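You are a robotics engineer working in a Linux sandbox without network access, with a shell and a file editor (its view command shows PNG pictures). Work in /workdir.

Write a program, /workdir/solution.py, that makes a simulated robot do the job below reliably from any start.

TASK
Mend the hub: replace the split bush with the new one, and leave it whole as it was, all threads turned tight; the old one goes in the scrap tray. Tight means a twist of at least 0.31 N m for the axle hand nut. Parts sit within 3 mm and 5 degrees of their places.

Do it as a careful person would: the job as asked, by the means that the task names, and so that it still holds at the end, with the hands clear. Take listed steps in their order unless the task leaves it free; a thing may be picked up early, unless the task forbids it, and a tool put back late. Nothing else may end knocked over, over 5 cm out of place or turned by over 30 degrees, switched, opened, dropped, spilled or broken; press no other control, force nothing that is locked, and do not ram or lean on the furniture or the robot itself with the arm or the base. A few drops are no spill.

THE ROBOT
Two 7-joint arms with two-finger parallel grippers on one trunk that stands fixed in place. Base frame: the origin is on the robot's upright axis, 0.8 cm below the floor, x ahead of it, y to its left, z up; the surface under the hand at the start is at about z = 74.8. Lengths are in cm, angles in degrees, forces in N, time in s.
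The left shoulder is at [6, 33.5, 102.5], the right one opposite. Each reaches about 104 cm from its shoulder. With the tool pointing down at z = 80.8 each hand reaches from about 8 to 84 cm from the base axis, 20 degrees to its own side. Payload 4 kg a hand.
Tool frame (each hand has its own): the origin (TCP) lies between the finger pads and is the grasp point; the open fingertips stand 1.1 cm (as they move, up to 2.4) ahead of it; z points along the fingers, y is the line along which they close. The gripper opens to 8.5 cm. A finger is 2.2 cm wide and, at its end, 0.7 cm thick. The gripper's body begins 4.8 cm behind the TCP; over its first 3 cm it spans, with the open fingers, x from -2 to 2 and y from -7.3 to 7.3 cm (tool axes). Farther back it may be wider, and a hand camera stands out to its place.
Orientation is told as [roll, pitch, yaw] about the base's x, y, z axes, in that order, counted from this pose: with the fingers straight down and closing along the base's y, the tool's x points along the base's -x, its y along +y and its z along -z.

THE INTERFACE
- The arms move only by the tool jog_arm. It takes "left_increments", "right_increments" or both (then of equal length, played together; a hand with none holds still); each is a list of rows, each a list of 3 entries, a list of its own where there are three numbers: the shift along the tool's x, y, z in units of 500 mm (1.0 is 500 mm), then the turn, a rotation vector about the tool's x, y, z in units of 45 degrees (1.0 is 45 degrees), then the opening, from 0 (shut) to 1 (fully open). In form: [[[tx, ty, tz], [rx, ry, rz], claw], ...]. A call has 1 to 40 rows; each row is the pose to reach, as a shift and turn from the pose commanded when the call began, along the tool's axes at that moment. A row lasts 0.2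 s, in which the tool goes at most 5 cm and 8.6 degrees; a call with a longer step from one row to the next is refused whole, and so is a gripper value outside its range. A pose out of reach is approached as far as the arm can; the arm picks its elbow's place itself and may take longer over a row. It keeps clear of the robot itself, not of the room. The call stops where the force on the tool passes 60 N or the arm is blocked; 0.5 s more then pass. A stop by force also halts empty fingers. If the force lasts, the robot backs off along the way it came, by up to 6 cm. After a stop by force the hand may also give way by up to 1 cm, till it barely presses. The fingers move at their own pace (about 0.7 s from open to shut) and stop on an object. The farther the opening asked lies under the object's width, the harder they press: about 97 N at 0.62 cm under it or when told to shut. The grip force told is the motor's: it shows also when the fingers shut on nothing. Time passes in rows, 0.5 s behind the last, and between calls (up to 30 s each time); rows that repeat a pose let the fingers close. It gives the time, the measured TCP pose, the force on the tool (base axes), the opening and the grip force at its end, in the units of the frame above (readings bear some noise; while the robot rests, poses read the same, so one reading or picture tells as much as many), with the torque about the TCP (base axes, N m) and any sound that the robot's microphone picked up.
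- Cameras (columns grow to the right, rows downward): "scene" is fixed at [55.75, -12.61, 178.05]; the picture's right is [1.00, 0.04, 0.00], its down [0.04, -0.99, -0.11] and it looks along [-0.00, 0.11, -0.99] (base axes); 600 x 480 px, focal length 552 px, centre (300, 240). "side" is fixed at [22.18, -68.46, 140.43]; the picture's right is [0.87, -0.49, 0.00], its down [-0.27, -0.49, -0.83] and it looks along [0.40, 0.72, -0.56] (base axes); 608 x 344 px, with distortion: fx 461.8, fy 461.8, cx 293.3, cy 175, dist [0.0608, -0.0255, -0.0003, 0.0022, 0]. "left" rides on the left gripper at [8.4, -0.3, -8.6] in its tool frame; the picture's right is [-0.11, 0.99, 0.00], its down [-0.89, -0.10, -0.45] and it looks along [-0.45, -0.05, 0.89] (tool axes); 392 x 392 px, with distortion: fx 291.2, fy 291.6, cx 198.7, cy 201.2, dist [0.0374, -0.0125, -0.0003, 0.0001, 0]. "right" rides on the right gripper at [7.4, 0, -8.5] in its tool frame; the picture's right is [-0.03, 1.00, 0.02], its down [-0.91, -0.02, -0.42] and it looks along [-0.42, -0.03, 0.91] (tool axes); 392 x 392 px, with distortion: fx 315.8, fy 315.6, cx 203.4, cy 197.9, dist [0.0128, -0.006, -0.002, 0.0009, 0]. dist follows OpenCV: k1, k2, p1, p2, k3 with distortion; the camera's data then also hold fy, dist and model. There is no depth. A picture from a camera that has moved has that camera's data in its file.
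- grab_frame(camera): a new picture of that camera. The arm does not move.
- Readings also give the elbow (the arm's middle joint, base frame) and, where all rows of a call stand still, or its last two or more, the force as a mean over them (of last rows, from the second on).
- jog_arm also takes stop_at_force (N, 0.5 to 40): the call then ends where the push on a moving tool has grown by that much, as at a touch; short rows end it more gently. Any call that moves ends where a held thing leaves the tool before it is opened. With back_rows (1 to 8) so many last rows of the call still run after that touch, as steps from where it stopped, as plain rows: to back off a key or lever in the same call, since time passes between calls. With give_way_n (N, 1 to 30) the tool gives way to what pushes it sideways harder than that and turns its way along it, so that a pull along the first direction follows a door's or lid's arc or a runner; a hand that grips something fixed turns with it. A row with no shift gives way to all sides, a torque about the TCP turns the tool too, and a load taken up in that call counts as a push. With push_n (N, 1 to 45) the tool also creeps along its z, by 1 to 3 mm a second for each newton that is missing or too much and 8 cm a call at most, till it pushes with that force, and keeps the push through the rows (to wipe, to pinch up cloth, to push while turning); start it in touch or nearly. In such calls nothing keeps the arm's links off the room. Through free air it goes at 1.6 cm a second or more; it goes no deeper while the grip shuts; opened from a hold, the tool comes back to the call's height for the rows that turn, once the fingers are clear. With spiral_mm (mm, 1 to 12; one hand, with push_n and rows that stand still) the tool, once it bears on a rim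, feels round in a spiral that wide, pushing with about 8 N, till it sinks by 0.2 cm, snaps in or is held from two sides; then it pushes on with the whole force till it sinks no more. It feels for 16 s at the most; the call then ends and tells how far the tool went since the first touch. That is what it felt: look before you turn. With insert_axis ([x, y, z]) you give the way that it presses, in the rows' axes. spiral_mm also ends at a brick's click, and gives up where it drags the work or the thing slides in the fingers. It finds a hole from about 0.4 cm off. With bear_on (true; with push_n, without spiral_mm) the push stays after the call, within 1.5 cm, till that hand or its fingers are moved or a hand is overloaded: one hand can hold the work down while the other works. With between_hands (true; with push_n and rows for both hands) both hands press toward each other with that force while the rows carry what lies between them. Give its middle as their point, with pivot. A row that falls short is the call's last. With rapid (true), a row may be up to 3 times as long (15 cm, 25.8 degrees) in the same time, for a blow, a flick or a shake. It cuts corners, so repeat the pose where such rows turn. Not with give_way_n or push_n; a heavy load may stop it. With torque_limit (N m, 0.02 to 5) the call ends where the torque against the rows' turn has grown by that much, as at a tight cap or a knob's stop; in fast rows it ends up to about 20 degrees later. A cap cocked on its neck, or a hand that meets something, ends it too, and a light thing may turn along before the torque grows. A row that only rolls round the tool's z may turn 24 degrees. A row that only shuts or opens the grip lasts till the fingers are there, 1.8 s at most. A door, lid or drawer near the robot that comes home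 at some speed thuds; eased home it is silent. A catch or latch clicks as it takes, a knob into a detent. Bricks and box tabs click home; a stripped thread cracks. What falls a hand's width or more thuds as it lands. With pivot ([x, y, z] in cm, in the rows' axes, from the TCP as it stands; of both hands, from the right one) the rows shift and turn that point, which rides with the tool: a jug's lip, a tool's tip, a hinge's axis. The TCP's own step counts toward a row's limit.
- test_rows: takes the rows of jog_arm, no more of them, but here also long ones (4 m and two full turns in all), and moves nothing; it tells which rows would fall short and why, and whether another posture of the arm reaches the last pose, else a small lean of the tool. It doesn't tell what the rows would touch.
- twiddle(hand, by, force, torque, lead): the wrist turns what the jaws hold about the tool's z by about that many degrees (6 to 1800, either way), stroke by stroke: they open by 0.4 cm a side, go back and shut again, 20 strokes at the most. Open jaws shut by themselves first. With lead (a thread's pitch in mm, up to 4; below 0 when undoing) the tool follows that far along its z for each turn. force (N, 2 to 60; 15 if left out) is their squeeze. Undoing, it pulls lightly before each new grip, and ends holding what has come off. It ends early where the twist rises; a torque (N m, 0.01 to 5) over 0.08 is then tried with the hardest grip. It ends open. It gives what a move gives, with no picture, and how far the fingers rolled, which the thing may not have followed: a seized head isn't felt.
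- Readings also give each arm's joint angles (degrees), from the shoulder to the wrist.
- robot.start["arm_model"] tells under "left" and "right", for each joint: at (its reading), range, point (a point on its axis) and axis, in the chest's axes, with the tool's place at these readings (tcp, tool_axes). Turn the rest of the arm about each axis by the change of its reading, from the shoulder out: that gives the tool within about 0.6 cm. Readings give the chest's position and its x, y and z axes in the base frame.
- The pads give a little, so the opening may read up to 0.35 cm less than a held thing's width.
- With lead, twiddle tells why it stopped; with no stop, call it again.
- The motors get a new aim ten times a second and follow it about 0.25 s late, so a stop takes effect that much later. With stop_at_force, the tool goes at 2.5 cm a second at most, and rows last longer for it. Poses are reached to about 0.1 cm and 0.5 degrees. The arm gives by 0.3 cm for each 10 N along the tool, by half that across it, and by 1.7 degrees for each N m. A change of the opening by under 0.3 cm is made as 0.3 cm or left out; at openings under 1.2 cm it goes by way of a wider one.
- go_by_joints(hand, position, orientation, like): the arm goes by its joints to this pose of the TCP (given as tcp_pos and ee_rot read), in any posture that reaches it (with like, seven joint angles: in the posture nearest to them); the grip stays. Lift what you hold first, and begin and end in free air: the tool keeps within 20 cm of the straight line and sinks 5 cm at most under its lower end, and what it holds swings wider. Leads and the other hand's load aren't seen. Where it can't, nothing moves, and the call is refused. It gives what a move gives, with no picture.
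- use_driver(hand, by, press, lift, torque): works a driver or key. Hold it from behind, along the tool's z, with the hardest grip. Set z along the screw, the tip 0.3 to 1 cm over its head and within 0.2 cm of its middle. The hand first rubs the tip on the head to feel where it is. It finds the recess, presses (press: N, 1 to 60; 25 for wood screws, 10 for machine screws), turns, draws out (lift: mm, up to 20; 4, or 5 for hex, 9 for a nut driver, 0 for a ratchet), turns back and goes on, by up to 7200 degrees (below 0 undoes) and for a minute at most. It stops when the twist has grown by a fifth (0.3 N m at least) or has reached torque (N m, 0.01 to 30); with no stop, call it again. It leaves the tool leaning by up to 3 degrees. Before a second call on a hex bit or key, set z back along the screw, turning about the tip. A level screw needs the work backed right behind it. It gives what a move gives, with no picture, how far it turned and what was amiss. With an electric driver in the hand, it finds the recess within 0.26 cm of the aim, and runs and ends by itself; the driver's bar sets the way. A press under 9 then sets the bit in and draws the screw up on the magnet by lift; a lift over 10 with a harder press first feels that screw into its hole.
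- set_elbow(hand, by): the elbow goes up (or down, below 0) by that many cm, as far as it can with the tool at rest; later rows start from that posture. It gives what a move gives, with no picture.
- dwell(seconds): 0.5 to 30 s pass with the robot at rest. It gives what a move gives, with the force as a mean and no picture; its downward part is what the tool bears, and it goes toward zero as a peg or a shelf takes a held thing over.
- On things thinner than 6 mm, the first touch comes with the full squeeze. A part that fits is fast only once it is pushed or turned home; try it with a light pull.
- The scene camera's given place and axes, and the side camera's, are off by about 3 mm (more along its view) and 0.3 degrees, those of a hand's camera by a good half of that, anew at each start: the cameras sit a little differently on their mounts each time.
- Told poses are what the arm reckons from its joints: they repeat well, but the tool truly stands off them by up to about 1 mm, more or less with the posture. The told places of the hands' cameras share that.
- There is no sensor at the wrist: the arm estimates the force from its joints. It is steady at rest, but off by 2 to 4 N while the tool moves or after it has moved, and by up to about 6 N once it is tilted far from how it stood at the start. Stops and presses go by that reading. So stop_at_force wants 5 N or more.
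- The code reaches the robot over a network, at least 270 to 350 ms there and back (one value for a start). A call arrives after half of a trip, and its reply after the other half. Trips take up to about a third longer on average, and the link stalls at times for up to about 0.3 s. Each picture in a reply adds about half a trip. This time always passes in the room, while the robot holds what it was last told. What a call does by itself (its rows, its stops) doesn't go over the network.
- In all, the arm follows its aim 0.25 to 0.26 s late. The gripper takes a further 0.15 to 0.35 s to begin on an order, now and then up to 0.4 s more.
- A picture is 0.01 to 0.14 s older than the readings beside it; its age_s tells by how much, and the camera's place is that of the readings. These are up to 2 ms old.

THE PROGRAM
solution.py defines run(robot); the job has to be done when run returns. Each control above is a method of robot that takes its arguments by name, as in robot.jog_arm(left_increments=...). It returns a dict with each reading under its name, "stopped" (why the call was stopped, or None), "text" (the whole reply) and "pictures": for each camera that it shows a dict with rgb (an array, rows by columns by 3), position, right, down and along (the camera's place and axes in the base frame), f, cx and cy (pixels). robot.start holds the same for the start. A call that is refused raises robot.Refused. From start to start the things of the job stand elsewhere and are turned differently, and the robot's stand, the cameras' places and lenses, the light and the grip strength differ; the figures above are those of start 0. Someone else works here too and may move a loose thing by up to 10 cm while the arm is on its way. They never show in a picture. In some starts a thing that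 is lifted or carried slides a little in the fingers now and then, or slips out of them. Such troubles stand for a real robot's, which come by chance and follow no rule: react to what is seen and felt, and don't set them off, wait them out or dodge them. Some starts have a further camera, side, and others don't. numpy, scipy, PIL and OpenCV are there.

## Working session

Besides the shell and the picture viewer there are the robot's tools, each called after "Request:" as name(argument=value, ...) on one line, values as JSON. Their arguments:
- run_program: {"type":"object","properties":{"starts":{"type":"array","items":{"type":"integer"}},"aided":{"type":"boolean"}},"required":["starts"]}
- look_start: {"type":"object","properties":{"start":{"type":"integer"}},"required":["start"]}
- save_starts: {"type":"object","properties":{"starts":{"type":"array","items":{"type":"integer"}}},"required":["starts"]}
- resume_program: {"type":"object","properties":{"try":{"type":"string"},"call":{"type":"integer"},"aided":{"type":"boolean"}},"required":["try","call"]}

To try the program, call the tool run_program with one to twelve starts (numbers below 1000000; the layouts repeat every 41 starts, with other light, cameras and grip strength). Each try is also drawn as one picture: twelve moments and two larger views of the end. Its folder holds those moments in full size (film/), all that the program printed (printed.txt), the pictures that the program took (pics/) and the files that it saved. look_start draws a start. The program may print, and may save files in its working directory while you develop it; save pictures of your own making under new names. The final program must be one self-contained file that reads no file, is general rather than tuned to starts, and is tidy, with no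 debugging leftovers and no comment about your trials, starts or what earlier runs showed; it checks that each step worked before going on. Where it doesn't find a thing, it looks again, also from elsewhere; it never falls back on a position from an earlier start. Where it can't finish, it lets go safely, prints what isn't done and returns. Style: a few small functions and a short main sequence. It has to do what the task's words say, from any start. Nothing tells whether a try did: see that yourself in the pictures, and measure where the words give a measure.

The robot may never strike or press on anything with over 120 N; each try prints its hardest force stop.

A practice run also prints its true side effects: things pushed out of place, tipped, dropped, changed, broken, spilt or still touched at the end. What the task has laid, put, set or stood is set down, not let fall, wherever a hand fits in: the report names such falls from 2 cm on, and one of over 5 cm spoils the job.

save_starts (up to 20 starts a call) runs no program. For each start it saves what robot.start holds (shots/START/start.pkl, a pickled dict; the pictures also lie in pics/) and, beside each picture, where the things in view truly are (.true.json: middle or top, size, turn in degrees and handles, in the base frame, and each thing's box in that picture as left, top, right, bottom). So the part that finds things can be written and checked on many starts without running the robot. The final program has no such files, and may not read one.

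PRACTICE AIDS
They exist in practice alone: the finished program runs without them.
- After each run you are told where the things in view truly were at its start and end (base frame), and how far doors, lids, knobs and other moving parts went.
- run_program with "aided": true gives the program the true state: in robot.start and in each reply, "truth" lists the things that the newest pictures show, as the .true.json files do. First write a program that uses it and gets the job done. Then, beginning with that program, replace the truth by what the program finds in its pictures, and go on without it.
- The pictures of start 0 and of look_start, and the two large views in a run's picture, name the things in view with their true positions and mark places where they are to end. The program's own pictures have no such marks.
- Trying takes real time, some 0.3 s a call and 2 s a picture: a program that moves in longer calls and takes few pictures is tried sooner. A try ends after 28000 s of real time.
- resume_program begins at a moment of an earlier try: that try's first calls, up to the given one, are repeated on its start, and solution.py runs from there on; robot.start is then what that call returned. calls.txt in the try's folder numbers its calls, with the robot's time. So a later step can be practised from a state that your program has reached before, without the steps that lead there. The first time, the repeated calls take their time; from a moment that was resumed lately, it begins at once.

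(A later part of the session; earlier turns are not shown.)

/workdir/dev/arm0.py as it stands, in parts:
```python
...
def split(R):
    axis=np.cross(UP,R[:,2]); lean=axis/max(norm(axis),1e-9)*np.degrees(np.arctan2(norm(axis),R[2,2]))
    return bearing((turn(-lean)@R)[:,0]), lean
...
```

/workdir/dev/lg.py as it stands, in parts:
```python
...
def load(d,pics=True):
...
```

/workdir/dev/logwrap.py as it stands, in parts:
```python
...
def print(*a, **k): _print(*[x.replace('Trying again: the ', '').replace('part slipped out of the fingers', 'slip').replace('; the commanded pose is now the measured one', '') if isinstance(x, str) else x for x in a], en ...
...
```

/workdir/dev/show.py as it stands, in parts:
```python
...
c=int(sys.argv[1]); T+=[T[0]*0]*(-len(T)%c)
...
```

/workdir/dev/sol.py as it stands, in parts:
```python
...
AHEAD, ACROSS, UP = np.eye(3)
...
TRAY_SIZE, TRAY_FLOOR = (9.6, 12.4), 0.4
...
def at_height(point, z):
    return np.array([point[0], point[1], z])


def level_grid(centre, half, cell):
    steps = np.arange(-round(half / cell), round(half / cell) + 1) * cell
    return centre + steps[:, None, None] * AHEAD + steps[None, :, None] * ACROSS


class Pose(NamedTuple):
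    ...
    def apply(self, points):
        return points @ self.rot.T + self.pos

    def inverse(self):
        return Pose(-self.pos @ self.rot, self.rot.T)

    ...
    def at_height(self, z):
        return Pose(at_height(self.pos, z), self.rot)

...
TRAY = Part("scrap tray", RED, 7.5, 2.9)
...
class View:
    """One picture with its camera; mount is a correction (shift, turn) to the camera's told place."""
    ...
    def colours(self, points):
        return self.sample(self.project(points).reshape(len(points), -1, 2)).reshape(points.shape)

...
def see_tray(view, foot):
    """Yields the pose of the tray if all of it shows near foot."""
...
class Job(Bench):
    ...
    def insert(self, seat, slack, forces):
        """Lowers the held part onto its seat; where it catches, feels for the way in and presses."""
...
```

```bash
cd /workdir && cat src/5_*.py; ls src dev; cat dev/mk.sh dev/ed.py dev/e15.py dev/e16.py dev/e14.py
```

```text
# ---------------------------------------------------------------- handling

class Job(Bench):
    """The handling of the parts. Each step can be begun again after a Retry."""

    def __init__(self, robot):
        super().__init__(robot)
        self.held, self.hold = None, None  # the part in the fingers, and its pose as seen from the TCP

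    def seat(self, part):
        if part.standing in BUSHES:
            return self.bush_seat
        seat = self.hub.raised(part.seat * self.scale)
        return seat if part is SPROCKET else self.facing(seat)

    def grasp(self, part, pose):
        """The pose of the TCP that grips the part. The hand leans back as far as it must to reach the part
        and its seat; for the heavy sprocket it leans well back, which spares the shoulder's strength."""
        if part is SPROCKET:
            pitch = np.clip(2 * (apart(pose.pos, self.arm.shoulder) - 30), 0, 40) * (norm(pose.lean) < 15)
            pose = self.facing(pose)
        else:
            feet = pose.pos, self.seat(part).pos
            pitch = max(norm(self.arm.reaching(Pose(foot + 5 * UP), foot).lean) for foot in feet)
        corner = FINGER_WIDTH / 2 * np.sin(np.radians(pitch))
        tips = Pose(part.grip * self.scale * UP + corner * (UP - AHEAD), turn(pitch * ACROSS))
        return self.arm.reaching(pose @ tips @ Pose(finger_length(part.width * self.scale) * UP), pose.pos)

    def holding(self, pose):
        """The pose of the TCP that has the held part at pose."""
        return self.arm.reaching(pose @ self.hold.inverse(), pose.pos)

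    def grips(self, part):
        return not self.arm.opening and abs(self.arm.width - part.width * self.scale) < 0.45

    def open_for(self, part):
        self.arm.set_opening(part.width * self.scale + (2.2 if part is SPROCKET else 1.3))

    def hover(self, part, pose):
        self.tried.append(pose)
        self.open_for(part)
        if part is SPROCKET:  # high up the wrist is well bent, so it doesn't flip as the elbow swings
            self.travel(self.grasp(part, pose).at_height(self.table + LOOKOUT_HEIGHT))
            self.arm.lower_elbow()
        self.travel(self.grasp(part, pose).raised(4.5))

    def close_on(self, part, pose, grasp=None):
        """Comes down round the part and grips it."""
        grasp = grasp or self.grasp(part, pose)
        self.arm.go(grasp.raised(3), tolerance=0.1)
        if self.arm.feel(grasp, 0.5, 10) and self.arm.pose.pos[2] > grasp.pos[2] + 0.4:
            raise Retry(f"the fingers met something at the {part.name}")
        self.arm.set_opening(0)
        if not self.grips(part):
            raise Retry(f"the fingers missed the {part.name}")
        self.held, self.hold = part, self.arm.pose.inverse() @ pose

    def check_grip(self):
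        if not self.grips(self.held):
            raise Retry(f"the {self.held.name} is out of the fingers")

    def held_pose(self):
        """Sees how far the held part has slid, and where it is."""
        pose = self.plumb(self.held, self.arm.pose @ self.hold, -1.4, 0.6)
        self.hold = self.arm.pose.inverse() @ pose
        return pose

    def work_loose(self):
        """Draws the gripped bush from its tight seat by twisting it to and fro under a light pull."""
        start = self.arm.pose
        sway = [(start @ self.hold).turned(10 * np.sin(row * np.pi / 6)) @ self.hold.inverse() for row in range(1, 13)]
        for pull in (8, 12, 14, 16, 20, 25):
            self.arm.push(sway, -pull)
            if self.arm.pose.pos[2] > start.pos[2] + 0.8:
                return
        raise Trouble("the split bush does not come out")

    def skimming(self, tcp):
        """The lowest height for this pose of the TCP at which part and fingers clear all that may lie under them."""
        foot, scale = (tcp @ self.hold).pos, self.scale
        bodies = [(foot, self.held.radius * scale)]
        bodies += [(tcp.apply(side * (self.arm.width / 2 + 1.5) * ACROSS), 1.8) for side in (-1, 1)]
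        things = [(self.hub.pos, scale, AXLE_TOP), (self.hub.pos, SPROCKET.radius * scale, SPROCKET.seat + PLATE)]
        things += [(pose.pos, thing.radius, thing.height) for thing, pose in self.places.items()
                   if thing is not self.held.standing]
        tops = [top * scale for centre, radius, top in things
                if any(apart(centre, body) < radius + size + 0.7 for body, size in bodies)]
        return self.table + max([TRAY.height] + tops) + CLEARANCE + tcp.pos[2] - foot[2]

    def lift(self):
        self.tried.clear()
        self.arm.go(self.arm.pose.raised(2.0), 0.4)
        self.arm.rise(self.skimming(self.arm.pose), 1.0)
        self.check_grip()

    def carry(self, pose):
        """Brings the held part over pose, slowly and low, so that it would not fall far."""
        start, goal = self.arm.pose, self.holding(pose)
        goal = self.holding(pose.raised(self.skimming(goal) - goal.pos[2]))
        way = self.arm.way_to(goal, 1.0)
        floors, rows = [start.pos[2]] + [self.skimming(tcp) for tcp in way], np.arange(len(way) + 1)
        heights = (floors - 1.5 * abs(rows - rows[:, None])).max(1)
        climb = [start.at_height(height) for height in np.arange(start.pos[2], heights[0], 1.5)]
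        if self.arm.follow(climb + [tcp.at_height(height) for tcp, height in zip(way, heights[1:])]):
            raise Retry("something is in the hand's way")
        self.arm.go(goal, 1.0)
        self.check_grip()

    def roomiest(self, part, pose, step):
        """The pose of a small part, turned by steps to where fingers and camera have most room."""
        room, probes = self.room(part), np.array([[0, 3, 0], [0, -3, 0], [0, 5, 0], [0, -5, 0], [-9, 0, 0]])

        def ease(pose):
            points, twist = pose.apply(probes), wrap(pose.yaw - self.arm.easy_yaw(pose.pos))
            gaps = min(*self.on_map(room, points[:4]), 2.5) + min(*apart(points, self.hub.pos), 5)
            tries = sum(apart(pose.pos, old.pos) < 1.5 and abs(wrap(pose.yaw - old.yaw, 180)) < 35 for old in self.tried)
            return gaps - 1.5 * tries - (twist / 150) ** 2 - 10 * (abs(twist) > 151)

        return max((pose.turned(angle) for angle in range(0, 360, step)), key=ease)

    def close_looks(self, part):
        """Makes sure of each sighting of the part from close by."""
        for rough, views in self.search(part):
            self.places[part] = rough
            if part is not SPROCKET:
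                far_off = norm(self.arm.reaching(rough.raised(9), rough.pos).lean) > 1
                rough = self.facing(rough) if far_off else self.roomiest(part, self.facing(rough), 15)
            self.hover(part, rough)
            for pose, quarters in make_out(views + [self.arm.picture()], part, rough, self.scale, self.table):
                if part is SPROCKET or self.may_be(part, pose.pos):
                    yield pose, quarters

    def pick_up(self, part):
        pose, quarters = first(self.close_looks(part), f"the {part.name}")
        if quarters:
            self.turn_upright(part, pose, quarters)
            raise Retry(f"the {part.name} had fallen over")
        self.close_on(part, pose)
        self.hold = self.arm.pose.inverse() @ self.plumb(part, self.arm.pose @ self.hold, 0, 0, 0.3)
        self.lift()

    def release(self):
        self.open_for(self.held)
        self.held = None
        self.arm.go(self.arm.pose.raised(5), 1.5)

    def set_down(self, pose):
        """Carries the held part to pose, lowers it till it stands there, and lets go."""
        self.carry(pose)
        touched = self.arm.feel(self.holding(pose.raised(-1.5)))
        self.check_grip()
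        rest = self.arm.pose @ self.hold
        if not touched or rest.pos[2] > pose.pos[2] + 1 and self.held_pose().pos[2] > pose.pos[2] + 1:
            raise Retry(f"the {self.held.name} did not come to rest where it should")
        self.places[self.held.standing] = rest
        self.release()

    def park(self, spot):
        """Sets the held part down at the spot, with the hand turned as the spot is."""
        self.set_down(spot.turned(self.hold.yaw))

    def turn_upright(self, part, pose, quarters):
        """Takes a fallen part to a roomy spot and rights it. For each quarter turn the hand grips it from low
        on one side and swings over to the other."""
        outward = -90 * np.sign(self.arm.shoulder[1])
        spot = self.free_spot(part, 14, 58).turned(outward) @ Pose(-4 * AHEAD)
        fallen, by_faces = part, False
        if quarters == 1:
            self.tried.pop()
            axis, pose = pose.yaw, self.roomiest(part, pose, 90)
            by_faces = abs(wrap(pose.yaw - axis, 180)) < 45
            fallen = part.lying(by_faces)
            self.hover(fallen, pose)
        self.close_on(fallen, pose)
        self.lift()
        self.park(spot.turned(-outward * by_faces))
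        halves = self.scale * np.array([[part.radius, part.height / 2], [part.height / 2, part.radius]])
        for length, height in halves[-quarters:]:
            tips = Pose(1.2 * UP - min(length - 0.8, 0.95) * AHEAD, turn(60 * ACROSS))
            grasp = spot @ tips @ Pose(finger_length(part.width * self.scale) * UP)
            self.open_for(part)
            self.travel(grasp.raised(4.5))
            self.close_on(part, spot @ Pose(height * UP - length * AHEAD, turn(90 * ACROSS)), grasp)
            self.lift()
            self.set_down(spot)

    def let_go(self):
        """Opens the fingers where they are, and leaves."""
        if not self.arm.opening:
            self.arm.set_opening(min(self.arm.width + 1.3, FULL_OPENING))
        self.go_aside(self.arm)

    def stand_by(self):
        """Parks what is still held, or notes where it was lost, and gets ready for a step."""
        if self.held:
            self.arm.jog([self.arm.pose] * 3)
        on_axle = apart(self.arm.pose.pos, self.hub.pos) < 3
        if self.held and (self.grips(self.held) or self.arm.width > 1 and not on_axle):
            self.lift()
            self.park(self.free_spot(self.held.standing))
        elif self.held:
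            self.places[self.held.standing], self.held = self.arm.pose @ self.hold, None
        self.let_go()
        self.arm.unwind()

    def look_round(self):
        self.survey()
        self.touch_table()
        self.measure_hub()

    def nut_on_axle(self):
        """Sees from just above how high the nut is."""
        self.hover(NUT, self.seat(NUT).raised(1))
        return self.seat(NUT).raised(self.plumb(NUT, self.seat(NUT), -0.2, 2.0).pos[2] - self.seat(NUT).pos[2])

    def turn_nut(self, nut, angle, **options):
        self.arm.go(self.grasp(NUT, nut), 1.0, 0.1)
        return self.arm.twiddle(by=angle, lead=np.sign(angle) * 10 * THREAD_PITCH * self.scale, **options)

    def remove_nut(self):
        """Unscrews the nut till a light pull lifts it, and parks it."""
        if NUT in self.places:
            return self.remove(NUT)
        spot = self.free_spot(NUT)
        for _ in range(10):
            nut = self.nut_on_axle()
            if nut.pos[2] > self.table + THREAD_MOUTH * self.scale - 0.2:
                self.close_on(NUT, nut)
                if not self.arm.feel(self.arm.pose.raised(2), 0.2, 12):
                    break
                self.release()
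            if "still held" in self.turn_nut(nut, -1800) and not self.arm.feel(self.arm.pose.raised(2), 0.2, 12):
                self.held, self.hold = NUT, self.grasp(NUT, nut).inverse() @ nut
                break
        else:
            raise Trouble("the hand nut does not come off")
        self.lift()
        self.park(spot)

    def take(self, part):
        """Takes a part off the hub, or from where it has got to since."""
        if part in self.places:
            return self.pick_up(part)
        self.hover(part, self.seat(part))
        self.close_on(part, self.seat(part))
        if part is OLD_BUSH:
            self.work_loose()
        self.lift()

    def remove(self, part):
        spot = self.free_spot(part)
        self.take(part)
        self.park(spot)

    def scrap_bush(self):
        self.bush_seat = self.bush_seat or self.find_split_bush()
        if tray_is_filled(self.find_tray(), self.arm.picture()) and OLD_BUSH in self.places:
            return
        self.take(OLD_BUSH)
        self.park(self.facing(self.places[TRAY].raised(TRAY_FLOOR)))
        if not tray_is_filled(self.find_tray(), self.arm.picture()):
            raise Retry("the split bush is not in the tray")

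    def insert(self, seat, slack, forces):
        """Lowers the held part onto its seat; where it catches, feels for the way in and presses."""
        self.carry(seat)
        self.arm.go(self.holding(seat.at_height(self.held_pose().pos[2])))
        if not self.arm.feel(self.holding(seat.raised(2.2)), 0.5):
            self.held_pose()
            self.arm.go(self.holding(seat.raised(2.0)), tolerance=0.06)
            self.arm.feel(self.holding(seat.raised(-0.5)), 0.2)
        for force in forces:
            if self.held_pose().pos[2] < seat.pos[2] + slack:
                return
            self.arm.press(force, spiral_mm=3)
        if self.held_pose().pos[2] > seat.pos[2] + slack:
            raise Retry(f"the {self.held.name} does not go home")

    def fit(self, part):
        """Puts a part on the hub; the nut is only laid on the mouth of its thread."""
        self.pick_up(part)
        seat, slack, forces = self.seat(part), 0.2, (12, 30, 45)
        if part is NUT:
            seat, slack, forces = seat.raised((THREAD_MOUTH - NUT.seat) * self.scale), 0.7, (8, 8)
        if part is SPROCKET:
            seat = seat.turned(72 * round(wrap(self.arm.easy_yaw(seat.pos) + self.hold.yaw - seat.yaw) / 72))
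        if abs(norm(self.hold.lean) - norm(self.grasp(part, seat).lean)) > 4:
            raise Retry(f"the {part.name} has to be gripped afresh")
        self.insert(seat, slack, forces)
        if part is NEW_BUSH:
            self.arm.press(40)
        self.places[part] = seat
        self.release()
        if self.plumb(part, seat, -0.4, 1.6, 0.05).pos[2] > seat.pos[2] + slack + 0.1:
            raise Retry(f"the {part.name} is not home")
        del self.places[part]

    def tighten_nut(self):
        """Runs the nut down till it is seen to be seated and takes the full twist once more."""
        tight = False
        for _ in range(12):
            nut = self.nut_on_axle()
            seated = nut.pos[2] < self.seat(NUT).pos[2] + 0.35
            if tight and not seated:
                tight = False
                self.turn_nut(nut, -360)
                continue
            was_tight, tight = tight, "torque asked" in self.turn_nut(nut, 1800, torque=TIGHTENING_TORQUE)
            if tight and was_tight:
                return
        raise Trouble("the hand nut does not come tight")

    def persist(self, step, *arguments):
        """Does a step, beginning it again when a part was missed, moved or lost."""
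        for _ in range(8):
            try:
                self.stand_by()
                return step(*arguments)
            except Retry as mishap:
                print(f"Trying again: {mishap}.")
        raise Trouble("it went wrong too often")

    def withdraw(self):
        """Lowers anything still held till it rests, lets go and takes the hand clear."""
        with suppress(Trouble, self.robot.Refused):
            if self.held:
                self.arm.feel(self.arm.pose.raised(self.table - self.arm.pose.pos[2]), 0.5)
        with suppress(Trouble, self.robot.Refused):
            self.let_go()


def run(robot):
    job = Job(robot)
    steps = [("measure the hub", job.look_round),
             ("take off the hand nut", job.remove_nut),
             ("take off the spacer", job.remove, SPACER),
             ("take off the sprocket", job.remove, SPROCKET),
             ("scrap the split bush", job.scrap_bush),
             ("fit the new bush", job.fit, NEW_BUSH),
             ("fit the sprocket", job.fit, SPROCKET),
             ("fit the spacer", job.fit, SPACER),
             ("fit the hand nut", job.fit, NUT),
             ("tighten the hand nut", job.tighten_nut)]
    try:
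        while steps:
            job.persist(*steps[0][1:])
            steps.pop(0)
        print("The hub is mended.")
    except (Trouble, robot.Refused) as trouble:
        print(f"Stopped: {trouble}. Not done: {', '.join(step[0] for step in steps)}.")
    job.withdraw()
dev:
aided.py
arm0.py
b.py
base.py
cal.py
cap.py
drops.py
e1.py
e10.py
e11.py
e12.py
e13.py
e14.py
e15.py
e16.py
e2.py
e3.py
e4.py
e5.py
e6.py
e7.py
e8.py
e9.py
ed.py
kin.py
lg.py
logwrap.py
mk.sh
mkdrop.sh
mont.py
probe.py
show.py
slides.py
sol.py
stats.py
track.py
v0.py

src:
1_geometry.py
2_vision.py
3_arm.py
4_bench.py
5_job.py
cd /workdir; cat src/*.py > dev/sol.py; cat src/*.py > solution.py; [ "$1" = final ] || cat dev/logwrap.py >> solution.py; python3 -c "import solution"
def sub(fn,*pairs):
    s=open(fn).read()
    for a,b in zip(pairs[::2],pairs[1::2]):
        assert s.count(a)==1,(fn,a,s.count(a)); s=s.replace(a,b)
    open(fn,'w').write(s)
def between(fn,a,b,new):
    s=open(fn).read(); i=s.index(a); j=s.index(b,i+1) if b else len(s); open(fn,'w').write(s[:i]+new+s[j:])
G,V,A,B,J=['/workdir/src/'+f for f in('1_geometry.py','2_vision.py','3_arm.py','4_bench.py','5_job.py')]
import sys,glob; sys.path.insert(0,'dev')
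from lg import *
from sol import *
def hsv(v,p,sc):
    c=v.colours(p+sc*circle(1.0,2.6)[:,:3]); h=cv2.cvtColor(np.nan_to_num(c)[None],cv2.COLOR_RGB2HSV)[0]; h[:,0]=wrap(h[:,0]); m=np.median(h,0); return '%d/%.2f/%d'%tuple(m)
def filled(v,tray):
    g=level_grid(1.5*UP,4.5+1.5,.1); ins=(abs(g[...,:2])<np.array(TRAY_SIZE)/2-1).all(-1)
    c=np.log(v.colours(tray.apply(g))[ins]+8); red=c[:,0]-c[:,1]
    return round((red<.6*np.median(red)).sum()*.01,1)
for d in sorted(glob.glob('runs/01[89]_*')+glob.glob('runs/02[03]_*')):
    L=load(d); out=[]; J=L[-1][2]['job']; sc=J['scale']
    P=[(i,st,View(r['pictures'][kw['camera']],r['job']['mount'])) for i,(n,kw,r,st) in enumerate(L) if kw.get('camera') in('left','right')]
    if not J['seat']: continue
    out+=['old']+[hsv(v,J['seat'][0],sc) for i,st,v in P if 'find_split_bush' in st][-1:]
    T=[(i,v) for i,st,v in P if 'find_tray' in st]
    if 'split bush' in J['places'] and T: out+=[hsv(T[-1][1],J['places']['split bush'][0],sc),'tray',filled(T[0][1],Pose(*L[T[0][0]+1][2]['job']['places'].get('scrap tray',J['places']['scrap tray']))),filled(T[-1][1],Pose(*J['places']['scrap tray']))]
    b=[t for t in L[0][2]['truth'] if t['name']=='bush']
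    F=[v for i,st,v in P if 'fit' in st]
    if b and F: out+=['new']+[hsv(v,np.array(b[0]['centre'])-1.3*sc*UP,sc) for v in F[:2]]
    print(d[14:],*out)
import sys; sys.path.insert(0,'dev')
from lg import *
import sol
from sol import *
L=load('024_start25'); J=L[334][2]['job']; vs=[View(L[i][2]['pictures']['right'],J['mount']) for i in (334,336,341)]
fp=sol.fit_pose; R=[]
def f(views,outline,*a):
    p,s=fp(views,outline,*a)
    if len(views)==1:
        face=p.apply(J['scale']*circle(1.215,1.7)[:,:3]); R.append((s,p,outline))
        print(outline is COLLAR_UP,round(s,2),p.pos.round(2),p.lean.round(),[round(has_tint(v.colours(face),NUT).mean(),2) for v in vs])
    return p,s
sol.fit_pose=f
print(list(make_out(vs,NUT,Pose(np.array([58.5,-7.5,81.7])),J['scale'],J['table'])))
s,p,o=max(R,key=lambda r:r[0]); T=[]
for v in vs:
    px=v.project(placed(o,p,J['scale'])[:,:3]); c=px.mean(0).astype(int); im=cv2.resize(v.data['rgb'][c[1]-55:c[1]+55,c[0]-55:c[0]+55,::-1],None,fx=3,fy=3)
    for q in px: cv2.circle(im,tuple(((q-c+55.5)*3).astype(int).tolist()),1,(255,0,255),-1)
    T.append(im)
cv2.imwrite('pics/m.png',np.hstack(T))
# e14 RUN part i,j[,near] : candidates & make_out on logged views
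import sys,time; sys.path.insert(0,'dev')
from lg import *
import sol
from sol import *
N={'nut':(NUT,'axle hand nut'),'spacer':(SPACER,'axle spacer'),'new':(NEW_BUSH,'bush'),'old':(OLD_BUSH,'split bush')}
bp=sol.best_places
def bp2(grid,score,spacing,least):
    r=islice(bp(grid,score,spacing,least-.1),4)
    print('  peaks',[(p.round(1).tolist(),round(float(score[(grid==p).all(-1)][0]),2)) for p in r]); return islice(bp(grid,score,spacing,least),2)
sol.best_places=bp2
T=[]
for a in sys.argv[1:]:
    run,name,ii=a.split(':'); L=load(run); part,tn=N[name]; ii=list(map(int,ii.split(','))); J=L[ii[0]][2]['job']
    vs=[View(L[i][2]['pictures'][J['side']],J['mount']) for i in ii]
    tr=[t for t in L[ii[-1]][2]['truth'] if t['name']==tn]; tr=min(tr,key=lambda t:t['centre'][2]) if tr else None
    print(a,tr and (tr['centre'],tr['yaw'],tr['tilt']))
    foot=at_height(np.array(L[ii[0]][2][J['side']+'_tcp_pos']),J['table']); t0=time.time()
    C=list(see_part(vs[:2],part,foot,J['scale'])); print('  t',round(time.time()-t0,1))
    for c in C:
        o,p=fit_lying(vs,part,c+part.height/2*UP,J['scale'],J['table'])
        print('  ',c.round(1),'lying',round(o,2),p.pos.round(2),round(p.yaw),'->',[(p.pos.round(2),q) for p,q in make_out(vs,part,Pose(c),J['scale'],J['table'])])
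    if tr:
        g=level_grid(np.array(tr['centre']),8,.1)
        for v in vs:
            col=v.colours(g); m=body_mask(col,part,.1); im=cv2.resize(np.nan_to_num(col)[40:121,40:121,::-1].astype(np.uint8),None,fx=3,fy=3)
            cs,_=cv2.findContours(cv2.resize(m[40:121,40:121].astype(np.uint8),None,fx=3,fy=3,interpolation=0),cv2.RETR_LIST,1); cv2.drawContours(im,cs,-1,(255,0,255),1); T.append(im)
T+=[T[0]*0]*(-len(T)%6); cv2.imwrite('pics/m.png',np.vstack([np.hstack(T[k:k+6]) for k in range(0,len(T),6)]))
```

```bash
cd /workdir && cat dev/lg.py dev/logwrap.py dev/show.py dev/probe.py; cat > dev/e17.py <<'E'
import sys,glob; sys.path.insert(0,'dev')
from lg import *
from sol import *
def filled(v,tray):
    g=level_grid(TRAY.height/2*UP,6,.1); ins=(abs(g[...,:2])<np.array(TRAY_SIZE)/2-1).all(-1)
    col=v.colours(tray.apply(g))[ins]; c=np.log(col+8); red=c[:,0]-c[:,1]
    a=red<.65*np.median(red)
    return [round(100*m.mean(),1) for m in (a, a&(col[:,0]<np.median(col[:,0])), a&(col[:,0]<.9*np.median(col[:,0])))]
for d in sorted(glob.glob('runs/01[89]_*')+glob.glob('runs/02[0-9]_*')):
    try: L=load(d)
    except Exception: continue
    out=[]
    for i,(n,kw,r,st) in enumerate(L):
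        if kw.get('camera') in('left','right') and 'find_tray' in st:
            v=View(r['pictures'][kw['camera']],r['job']['mount'])
            for p in see_tray(v,at_height(np.array(r[kw['camera']+'_tcp_pos']),r['job']['table'])):
                t=[t for t in r['truth'] if t['name']=='split bush']
                ins=bool(t) and (abs(p.inverse().apply(np.array(t[0]['centre']))[:2])<np.array(TRAY_SIZE)/2).all()
                out.append((i,'IN' if ins else 'no',filled(v,p)))
    if out: print(d[5:],*out)
E
python3 dev/e17.py
```

```text
import pickle,sys,numpy as np,cv2,glob
from scipy.spatial.transform import Rotation as Rot
def load(d,pics=True):
    if not d.startswith('runs'): d='runs/'+d
    L=pickle.load(open(glob.glob(d+'/**/log.pkl',recursive=True)[0],'rb'))
    last={}
    for n,kw,r,st in L:
        if pics:
            for p in r['pictures'].values(): p['rgb']=cv2.imdecode(p['rgb'],1)
        for k,v in last.items():
            if k.startswith(('left_','right_')) or k=='t': r.setdefault(k,v)
        last=r
    return L
def hand(L):
    for n,kw,r,st in L:
        if kw.get('camera') in('left','right'): return kw['camera']
    return L[-1][2]['job']['side']
def f(v): return ','.join('%g'%x for x in v)
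if __name__=='__main__':
    L=load(sys.argv[1],False); h=hand(L); print('==',sys.argv[1],h,'scale %.3f table %.2f'%(*(L[-1][2].get('job',{}).get(k,0) for k in('scale','table')),))
    for i in range(int(sys.argv[2]),min(len(L),int(sys.argv[3])+1)):
        n,kw,r,st=L[i]; N=r.get('notes',[]); F=[x for x in N if 'share' in x]
        where='>'.join(x for x in st if x not in('call','jog','move','picture','persist','<genexpr>','first'))[-30:]
        if n=='grab_frame':
            b=max(F,key=lambda x:x['share']) if F else None
            print(i,where,'PIC',kw['camera'][:2],*([f(b['pos']),'ln',f(b['lean']),'sh',b['share']] if b else []),*[x['trouble'] for x in N if 'trouble' in x])
        else: print(i,int(r['t']),where,*[f'{k[:4]}={v:.3g}' for k,v in kw.items() if k in('by','push_n','spiral_mm')],f(r[h+'_tcp_pos']),'R',f(r[h+'_ee_rot']),'F',f(r[h+'_contact_force']),'w',r[h+'_gripper_width'],(r['stopped'] or '').split('): ')[-1][:45],r.get('fingers rolled',''),*([f(r[h+'_joint angles'])] if 'j' in sys.argv[4:] else []),*([l for l in r['text'].split('\n') if not l.startswith(('left','right','chest','t:','stopped'))] if 'push_n' in kw else []))


# ---- development wrapper ----
import pickle as _pk, traceback as _tb, time as _time, sys as _sys
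_inner_run = run
_notes = []
_W = []
_DROPS = {}; _SEED = 0; _RNG = []; _DONE = set()
_print = print
def print(*a, **k): _print(*[x.replace('Trying again: the ', '').replace('part slipped out of the fingers', 'slip').replace('; the commanded pose is now the measured one', '') if isinstance(x, str) else x for x in a], end=' ')
class _Log:
    def __init__(s, robot):
        s._r = robot; s.start = robot.start; s.Refused = robot.Refused; s.log = []; s._keep('start', {}, robot.start)
    def _keep(s, name, kw, r):
        q = dict(r); q['pictures'] = {c: dict(p, rgb=cv2.imencode('.png', p['rgb'])[1]) for c, p in r.get('pictures', {}).items()}
        st = []; f = _sys._getframe(2); job = None
        while f and f.f_code.co_name not in ('run','body'):
            st.append(f.f_code.co_name); f = f.f_back
        if f: job = f.f_locals.get('job')
        if job is not None:
            tp = lambda p: None if p is None else (p.pos.copy(), p.rot.copy())
            q['job'] = dict(table=job.table, scale=job.scale, hub=tp(job.hub), side=job.arm.side, mount=job.arm.mount.copy(), held=job.held and job.held.name, hold=tp(job.hold), seat=tp(job.bush_seat), places={k.name: tp(v) for k, v in job.places.items()}, opening=job.arm.opening)
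        s.log.append((name, {k: (v if 'increments' not in k else (len(v), v[-1])) for k, v in kw.items()}, q, st[::-1]))
    def __getattr__(s, name):
        f = getattr(s._r, name)
        def g(**kw):
            if _DROPS and name == 'jog_arm':
                st = []; fr = _sys._getframe(1)
                while fr.f_code.co_name not in ('run', 'body'): st.append(fr.f_code.co_name); fr = fr.f_back
                job = fr.f_locals['job']; key = job.arm.side + '_increments'
                if job.held and 'turn_upright' not in st and ('carry' in st or ('lift' in st and 'rise' in st)) and len(kw[key]) > 4:
                    if not _RNG: _RNG.append(np.random.default_rng(int(job.hub.pos[0] * 1000) + _SEED))
                    tag = (job.held.name, 'fit' in st)
                    if tag not in _DONE and _RNG[0].random() < _DROPS.get(job.held.name, 0) * (1 if 'carry' in st else .25):
                        _DONE.add(tag); rows = kw[key][:_RNG[0].integers(2, min(31, len(kw[key])))]
                        rows = [[a, b, (job.arm.width + 1) / 8.5 if k >= len(rows) - 2 else c] for k, (a, b, c) in enumerate(rows)]
                        rows += [rows[-1]] * 4 + [[rows[-1][0], rows[-1][1], 0]] * 5
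                        r = dict(f(**{key: rows})); r['stopped'] = 'TEST: the held thing left the tool'; s._keep(name, kw, r); return r
            r = f(**kw); s._keep(name, kw, r); return r
        return g
def _note(**kw): _W[0].log[-1][2].setdefault('notes', []).append(kw)
_fp = fit_pose
def fit_pose(views, outline, pose, *a, **k):
    p, share = _fp(views, outline, pose, *a, **k)
    _note(pos=p.pos.round(2).tolist(), lean=p.lean[:2].round(1).tolist(), yaw=round(float(p.yaw), 1), share=round(float(share), 2)); return p, share
_ti = Trouble.__init__
def _init(s, *a):
    _ti(s, *a); _note(trouble=a[0]); print('@', len(_W[0].log) - 1, end=' ')
Trouble.__init__ = _init
def run(robot):
    w = _Log(robot); _W.append(w); t0 = _time.process_time()
    try: _inner_run(w)
    except Exception as e: print('CRASH', repr(e), [(f.name, f.lineno) for f in _tb.extract_tb(e.__traceback__)][-4:])
    finally:
        _pk.dump(w.log, open('log.pkl', 'wb')); print('cpu', round(_time.process_time()-t0), 'calls', len(w.log), 'presses', [i for i, l in enumerate(w.log) if 'push_n' in l[1]])
import sys; sys.path.insert(0,'dev')
from lg import *
# show.py cols scale RUN:i,j RUN:k
import os; os.system('rm -f pics/m.png'); T=[]
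for a in sys.argv[3:]:
    run,ii=a.split(':'); L=load(run)
    for i in ii.split(','):
        i=next(k for k in range(int(i),len(L)) if L[k][0] in('grab_frame','start'))
        im=list(L[int(i)][2]['pictures'].values())[0]['rgb'][...,::-1]; s=float(sys.argv[2])*392/im.shape[1]
        im=cv2.resize(im,None,fx=s,fy=s,interpolation=cv2.INTER_AREA if s<1 else cv2.INTER_CUBIC); n=round(392*float(sys.argv[2]))
        t=np.zeros((n,n,3),np.uint8); t[:im.shape[0],:im.shape[1]]=im[:n,:n]; cv2.putText(t,f'{run[9:]}:{i}',(3,14),0,.5,(255,0,255),1); T.append(t)
c=int(sys.argv[1]); T+=[T[0]*0]*(-len(T)%c)
cv2.imwrite('pics/m.png',np.vstack([np.hstack(T[k:k+c]) for k in range(0,len(T),c)]))
# usage: python3 dev/probe.py RUN CALL body.py -> solution.py that rebuilds the job state and runs body(job)
import sys,pickle,glob,base64,numpy as np; sys.path.insert(0,'dev')
from lg import load
import cv2
L=load(sys.argv[1]); i=int(sys.argv[2]); J=L[i][2]['job']; S=L[0][2]
sc=[r['pictures']['scene'] for n,kw,r,st in L if kw.get('camera')=='scene' and 'survey' in st][-1]
enc=lambda p:dict(p,rgb=cv2.imencode('.jpg',p['rgb'],[1,95])[1])
blob=base64.b64encode(pickle.dumps((J,{k:S[k] for k in('arm_model','chest position')},{c:enc(p) for c,p in S['pictures'].items()},enc(sc)))).decode()
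src=''.join(open(f).read() for f in sorted(glob.glob('src/*.py')))
src+=f'''
import pickle,base64
def say(a,tag='',st=''): print(tag,a.pose.pos.round(2),a.pose.lean[:2].round(1),round(a.yaw,1),'F',a.force,'w',a.width,str(st)[-70:])
def rebuild(robot):
    J,S,P,sc=pickle.loads(base64.b64decode({blob!r}))
    dec=lambda p:dict(p,rgb=cv2.imdecode(p['rgb'],1))
    r=robot.dwell(seconds=.5)
    robot.start=dict(r,**S); robot.start['pictures']={{c:dec(p) for c,p in P.items()}}
    job=Job(robot); N={{p.name:p for p in (SPROCKET,NUT,SPACER,OLD_BUSH,NEW_BUSH,TRAY)}}
    job.table,job.scale,job.hub=J['table'],J['scale'],Pose(*J['hub']); job.arms.sort(key=lambda a:a.side!=J['side']); job.arm.mount=J['mount']; job.arm.opening=J['opening']
    job.held=N.get(J['held']); job.hold=J['hold'] and Pose(*J['hold']); job.bush_seat=J['seat'] and Pose(*J['seat']); job.places={{N[k]:Pose(*v) for k,v in J['places'].items()}}
    job.bare=bare_table(View(dec(sc)),job.grid,job.hub.pos)
    return job
'''+open(sys.argv[3]).read()+'\ndef run(robot): body(rebuild(robot))\n'+open('dev/logwrap.py').read()
open('solution.py','w').write(src)
018_start10 (144, 'no', [np.float64(0.0), np.float64(0.0), np.float64(0.0)]) (170, 'IN', [np.float64(0.0), np.float64(0.0), np.float64(0.0)]) (180, 'IN', [np.float64(8.6), np.float64(6.4), np.float64(3.5)])
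018_start12 (126, 'no', [np.float64(0.0), np.float64(0.0), np.float64(0.0)]) (138, 'no', [np.float64(0.0), np.float64(0.0), np.float64(0.0)]) (151, 'no', [np.float64(0.1), np.float64(0.1), np.float64(0.1)]) (177, 'IN', [np.float64(0.0), np.float64(0.0), np.float64(0.0)]) (187, 'IN', [np.float64(7.4), np.float64(6.3), np.float64(5.1)])
018_start13 (128, 'no', [np.float64(0.0), np.float64(0.0), np.float64(0.0)]) (152, 'no', [np.float64(0.0), np.float64(0.0), np.float64(0.0)]) (162, 'IN', [np.float64(5.9), np.float64(5.9), np.float64(5.9)])
018_start15 (149, 'no', [np.float64(0.0), np.float64(0.0), np.float64(0.0)]) (175, 'IN', [np.float64(0.0), np.float64(0.0), np.float64(0.0)]) (185, 'IN', [np.float64(6.5), np.float64(4.7), np.float64(4.0)])
018_start2 (140, 'no', [np.float64(0.9), np.float64(0.9), np.float64(0.5)]) (160, 'no', [np.float64(0.2), np.float64(0.2), np.float64(0.1)]) (170, 'IN', [np.float64(7.0), np.float64(5.9), np.float64(5.2)])
018_start22 (119, 'no', [np.float64(0.0), np.float64(0.0), np.float64(0.0)]) (139, 'IN', [np.float64(0.0), np.float64(0.0), np.float64(0.0)]) (149, 'IN', [np.float64(6.0), np.float64(4.0), np.float64(2.9)])
018_start3 (131, 'no', [np.float64(0.0), np.float64(0.0), np.float64(0.0)]) (154, 'IN', [np.float64(0.0), np.float64(0.0), np.float64(0.0)]) (164, 'IN', [np.float64(6.7), np.float64(3.8), np.float64(2.3)])
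018_start5 (143, 'no', [np.float64(0.0), np.float64(0.0), np.float64(0.0)]) (171, 'no', [np.float64(0.0), np.float64(0.0), np.float64(0.0)]) (181, 'IN', [np.float64(7.1), np.float64(5.3), np.float64(4.9)])
018_start6 (146, 'no', [np.float64(0.0), np.float64(0.0), np.float64(0.0)]) (172, 'IN', [np.float64(0.0), np.float64(0.0), np.float64(0.0)]) (182, 'IN', [np.float64(6.3), np.float64(4.4), np.float64(4.1)])
018_start7 (131, 'no', [np.float64(0.0), np.float64(0.0), np.float64(0.0)]) (159, 'IN', [np.float64(0.0), np.float64(0.0), np.float64(0.0)]) (169, 'IN', [np.float64(7.9), np.float64(6.4), np.float64(5.9)])
018_start8 (130, 'no', [np.float64(0.0), np.float64(0.0), np.float64(0.0)]) (151, 'IN', [np.float64(0.0), np.float64(0.0), np.float64(0.0)]) (161, 'IN', [np.float64(5.7), np.float64(5.7), np.float64(5.3)])
018_start9 (125, 'no', [np.float64(0.0), np.float64(0.0), np.float64(0.0)]) (153, 'IN', [np.float64(0.0), np.float64(0.0), np.float64(0.0)]) (163, 'IN', [np.float64(6.8), np.float64(6.1), np.float64(5.3)])
019_start12 (126, 'no', [np.float64(0.4), np.float64(0.4), np.float64(0.4)]) (152, 'IN', [np.float64(0.1), np.float64(0.1), np.float64(0.1)]) (162, 'IN', [np.float64(7.0), np.float64(6.1), np.float64(5.0)])
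019_start14 (131, 'no', [np.float64(0.0), np.float64(0.0), np.float64(0.0)]) (152, 'IN', [np.float64(0.0), np.float64(0.0), np.float64(0.0)]) (162, 'IN', [np.float64(5.9), np.float64(5.1), np.float64(4.3)])
019_start15 (153, 'no', [np.float64(0.0), np.float64(0.0), np.float64(0.0)]) (175, 'IN', [np.float64(0.0), np.float64(0.0), np.float64(0.0)]) (185, 'IN', [np.float64(6.6), np.float64(4.8), np.float64(4.0)])
019_start16 (140, 'no', [np.float64(0.0), np.float64(0.0), np.float64(0.0)]) (166, 'IN', [np.float64(0.3), np.float64(0.3), np.float64(0.3)]) (176, 'IN', [np.float64(8.4), np.float64(7.1), np.float64(6.1)])
019_start17 (144, 'no', [np.float64(0.0), np.float64(0.0), np.float64(0.0)]) (170, 'IN', [np.float64(0.0), np.float64(0.0), np.float64(0.0)]) (180, 'IN', [np.float64(7.5), np.float64(5.4), np.float64(4.5)])
019_start18 (131, 'no', [np.float64(0.0), np.float64(0.0), np.float64(0.0)]) (157, 'IN', [np.float64(0.0), np.float64(0.0), np.float64(0.0)]) (167, 'IN', [np.float64(6.7), np.float64(5.4), np.float64(4.9)])
019_start19 (149, 'no', [np.float64(0.0), np.float64(0.0), np.float64(0.0)]) (175, 'IN', [np.float64(0.0), np.float64(0.0), np.float64(0.0)]) (185, 'IN', [np.float64(6.9), np.float64(4.9), np.float64(3.8)])
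019_start20 (129, 'no', [np.float64(0.0), np.float64(0.0), np.float64(0.0)]) (150, 'IN', [np.float64(0.1), np.float64(0.1), np.float64(0.1)]) (160, 'IN', [np.float64(5.2), np.float64(5.2), np.float64(5.0)])
019_start21 (122, 'no', [np.float64(0.3), np.float64(0.3), np.float64(0.3)]) (144, 'IN', [np.float64(0.0), np.float64(0.0), np.float64(0.0)]) (154, 'IN', [np.float64(6.5), np.float64(5.4), np.float64(4.6)])
019_start22 (118, 'no', [np.float64(0.0), np.float64(0.0), np.float64(0.0)]) (139, 'IN', [np.float64(0.0), np.float64(0.0), np.float64(0.0)]) (149, 'IN', [np.float64(6.0), np.float64(3.9), np.float64(2.8)])
019_start23 (140, 'no', [np.float64(0.0), np.float64(0.0), np.float64(0.0)]) (162, 'IN', [np.float64(0.0), np.float64(0.0), np.float64(0.0)]) (172, 'IN', [np.float64(5.3), np.float64(4.8), np.float64(3.9)])
019_start4 (146, 'no', [np.float64(0.0), np.float64(0.0), np.float64(0.0)]) (168, 'IN', [np.float64(0.0), np.float64(0.0), np.float64(0.0)]) (178, 'IN', [np.float64(6.0), np.float64(5.3), np.float64(4.6)])
020_start23 (130, 'no', [np.float64(0.0), np.float64(0.0), np.float64(0.0)]) (147, 'IN', [np.float64(0.0), np.float64(0.0), np.float64(0.0)]) (155, 'IN', [np.float64(5.3), np.float64(4.7), np.float64(3.9)])
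020_start24 (120, 'no', [np.float64(0.0), np.float64(0.0), np.float64(0.0)]) (143, 'IN', [np.float64(0.0), np.float64(0.0), np.float64(0.0)]) (151, 'IN', [np.float64(7.3), np.float64(5.9), np.float64(5.5)])
023_start26 (149, 'no', [np.float64(0.0), np.float64(0.0), np.float64(0.0)]) (166, 'no', [np.float64(0.0), np.float64(0.0), np.float64(0.0)]) (174, 'no', [np.float64(7.6), np.float64(7.6), np.float64(7.6)]) (192, 'no', [np.float64(7.6), np.float64(7.6), np.float64(7.6)]) (215, 'no', [np.float64(7.5), np.float64(7.5), np.float64(7.5)]) (223, 'no', [np.float64(14.7), np.float64(8.4), np.float64(8.2)])
023_start27 (177, 'no', [np.float64(0.0), np.float64(0.0), np.float64(0.0)]) (200, 'IN', [np.float64(0.0), np.float64(0.0), np.float64(0.0)]) (208, 'IN', [np.float64(7.2), np.float64(5.6), np.float64(5.1)])
023_start31 (119, 'no', [np.float64(0.5), np.float64(0.5), np.float64(0.5)]) (137, 'no', [np.float64(0.5), np.float64(0.5), np.float64(0.5)]) (145, 'IN', [np.float64(6.3), np.float64(6.3), np.float64(6.3)])
023_start32 (127, 'no', [np.float64(0.1), np.float64(0.1), np.float64(0.1)]) (149, 'no', [np.float64(0.3), np.float64(0.3), np.float64(0.3)]) (187, 'no', [np.float64(0.0), np.float64(0.0), np.float64(0.0)]) (203, 'IN', [np.float64(0.0), np.float64(0.0), np.float64(0.0)]) (211, 'IN', [np.float64(6.8), np.float64(5.3), np.float64(3.7)])
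023_start33 (210, 'no', [np.float64(0.0), np.float64(0.0), np.float64(0.0)]) (234, 'no', [np.float64(0.0), np.float64(0.0), np.float64(0.0)]) (241, 'no', [np.float64(0.0), np.float64(0.0), np.float64(0.0)]) (279, 'no', [np.float64(0.0), np.float64(0.0), np.float64(0.0)]) (319, 'no', [np.float64(0.0), np.float64(0.0), np.float64(0.0)]) (327, 'IN', [np.float64(7.1), np.float64(6.8), np.float64(6.0)])
024_start25 (170, 'no', [np.float64(0.0), np.float64(0.0), np.float64(0.0)]) (187, 'IN', [np.float64(7.5), np.float64(5.2), np.float64(4.3)])
024_start27 (161, 'no', [np.float64(0.0), np.float64(0.0), np.float64(0.0)]) (179, 'IN', [np.float64(7.1), np.float64(5.4), np.float64(5.0)])
024_start30 (159, 'no', [np.float64(0.0), np.float64(0.0), np.float64(0.0)]) (177, 'IN', [np.float64(5.0), np.float64(3.9), np.float64(3.5)])
024_start32 (122, 'no', [np.float64(0.4), np.float64(0.4), np.float64(0.4)]) (140, 'no', [np.float64(0.0), np.float64(0.0), np.float64(0.0)]) (187, 'no', [np.float64(7.0), np.float64(5.5), np.float64(3.7)])
024_start33 (131, 'no', [np.float64(0.0), np.float64(0.0), np.float64(0.0)]) (148, 'IN', [np.float64(7.2), np.float64(7.2), np.float64(7.2)])
024_start34 (116, 'no', [np.float64(2.0), np.float64(2.0), np.float64(1.8)])
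024_start35 (159, 'no', [np.float64(0.5), np.float64(0.5), np.float64(0.5)]) (176, 'IN', [np.float64(1.3), np.float64(1.3), np.float64(1.3)]) (219, 'no', [np.float64(1.0), np.float64(1.0), np.float64(1.0)]) (243, 'IN', [np.float64(8.3), np.float64(8.3), np.float64(8.1)])
025_start19 (143, 'no', [np.float64(0.0), np.float64(0.0), np.float64(0.0)]) (161, 'IN', [np.float64(7.1), np.float64(4.9), np.float64(4.2)])
025_start25 (247, 'no', [np.float64(0.0), np.float64(0.0), np.float64(0.0)]) (262, 'no', [np.float64(0.0), np.float64(0.0), np.float64(0.0)]) (324, 'no', [np.float64(7.5), np.float64(5.3), np.float64(4.4)])
025_start26 (253, 'no', [np.float64(0.0), np.float64(0.0), np.float64(0.0)]) (271, 'IN', [np.float64(6.7), np.float64(6.7), np.float64(6.7)])
025_start34 (119, 'no', [np.float64(2.3), np.float64(2.3), np.float64(2.0)]) (136, 'no', [np.float64(2.2), np.float64(2.2), np.float64(1.9)])
025_start36 (141, 'no', [np.float64(1.3), np.float64(1.3), np.float64(1.2)]) (159, 'no', [np.float64(1.7), np.float64(1.7), np.float64(1.7)]) (202, 'no', [np.float64(1.6), np.float64(1.6), np.float64(1.6)]) (226, 'IN', [np.float64(6.4), np.float64(6.4), np.float64(5.2)])
025_start37 (192, 'no', [np.float64(0.0), np.float64(0.0), np.float64(0.0)]) (210, 'no', [np.float64(0.0), np.float64(0.0), np.float64(0.0)]) (255, 'no', [np.float64(0.0), np.float64(0.0), np.float64(0.0)]) (280, 'IN', [np.float64(6.3), np.float64(4.9), np.float64(4.4)])
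025_start38 (171, 'no', [np.float64(0.0), np.float64(0.0), np.float64(0.0)]) (188, 'no', [np.float64(0.0), np.float64(0.0), np.float64(0.0)]) (212, 'no', [np.float64(7.8), np.float64(5.9), np.float64(5.4)])
025_start39 (159, 'no', [np.float64(0.0), np.float64(0.0), np.float64(0.0)]) (177, 'IN', [np.float64(5.7), np.float64(4.6), np.float64(3.9)])
```

```bash
cd /workdir && cat > dev/e18.py <<'E'
import sys,glob; sys.path.insert(0,'dev')
from lg import *
from sol import *
T=[]
for a in sys.argv[1:]:
    d,ii=a.split(':'); L=load(d)
    for i in map(int,ii.split(',')):
        n,kw,r,st=L[i]
        v=View(r['pictures'][kw['camera']],r['job']['mount'])
        p=next(see_tray(v,at_height(np.array(r[kw['camera']+'_tcp_pos']),r['job']['table'])))
        print(d,i,p.pos.round(1),round(p.yaw),[(t['name'],t['centre'],t['size'],t['yaw']) for t in r['truth'] if 'tray' in t['name'] or 'split' in t['name']], v.eye.round(1))
        g=level_grid(TRAY.height/2*UP,8,.1); ins=(abs(g[...,:2])<np.array(TRAY_SIZE)/2-1).all(-1)
        col=v.colours(p.apply(g)); c=np.log(col+8); red=c[...,0]-c[...,1]
        m=ins&(red<.65*np.median(red[ins]))
        im=cv2.resize(np.nan_to_num(col)[...,::-1].astype(np.uint8),None,fx=1.6,fy=1.6)
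        for mm,cc in((ins,(0,255,0)),(m,(255,0,255))):
            cs,_=cv2.findContours(cv2.resize(mm.astype(np.uint8),None,fx=1.6,fy=1.6,interpolation=0),cv2.RETR_LIST,1); cv2.drawContours(im,cs,-1,cc,1)
        cv2.putText(im,f'{d[9:]}:{i}',(3,14),0,.5,(255,0,255),1);T.append(im)
T+=[T[0]*0]*(-len(T)%4); cv2.imwrite('pics/m.png',np.vstack([np.hstack(T[k:k+4]) for k in range(0,len(T),4)]))
E
python3 dev/e18.py 025_start34:119,136 025_start36:159,226 024_start35:176,243 018_start2:140 023_start26:174
```

```text
025_start34 119 [69.8 23.4 73.5] 76 [('split bush', [65.4, -9.3, 77.4], [2.5, 2.4, 2.5], -94.0), ('scrap tray', [69.9, 23.3, 74.9], [9.3, 12.8, 2.8], -104.0)] [ 65.5  18.4 117.9]
025_start34 136 [69.9 23.6 73.5] 77 [('split bush', [70.0, 15.2, 74.7], [2.5, 2.4, 2.5], -118.0), ('scrap tray', [70.0, 23.6, 74.9], [9.3, 12.8, 2.8], -104.0)] [ 65.4  18.8 117.9]
025_start36 159 [72.9  9.9 74.9] 78 [('split bush', [71.3, 0.5, 76.0], [2.5, 2.4, 2.5], -103.0), ('scrap tray', [72.9, 9.9, 76.4], [9.6, 12.1, 3.0], -102.0)] [ 71.    8.3 118.8]
025_start36 226 [72.9  9.8 74.9] 78 [('split bush', [72.8, 9.8, 76.5], [2.5, 2.4, 2.5], -149.0), ('scrap tray', [72.8, 9.8, 76.4], [9.6, 12.1, 3.0], -102.0)] [ 71.1   8.2 118.9]
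024_start35 176 [68.2 18.6 73.5] 67 [('split bush', [69.1, 13.0, 77.6], [2.7, 2.5, 2.7], -110.0), ('scrap tray', [68.1, 18.6, 74.9], [10.0, 12.9, 2.9], -113.0)] [ 64.8  16.3 117.3]
024_start35 243 [68.1 18.6 73.5] 67 [('split bush', [68.2, 18.7, 75.2], [2.7, 2.5, 2.7], -101.0), ('scrap tray', [68.1, 18.6, 74.9], [10.0, 12.9, 2.9], -113.0)] [ 64.5  16.4 117.4]
018_start2 140 [79.4  4.  74.5] 104 [('split bush', [69.9, -8.3, 78.5], [2.4, 2.3, 2.4], -102.0), ('scrap tray', [79.5, 4.0, 76.0], [9.5, 12.0, 2.8], 104.0)] [ 76.3   1.8 115.2]
023_start26 174 [72.2 18.8 74.9] 97 [] [ 67.6  15.  119.7]
```

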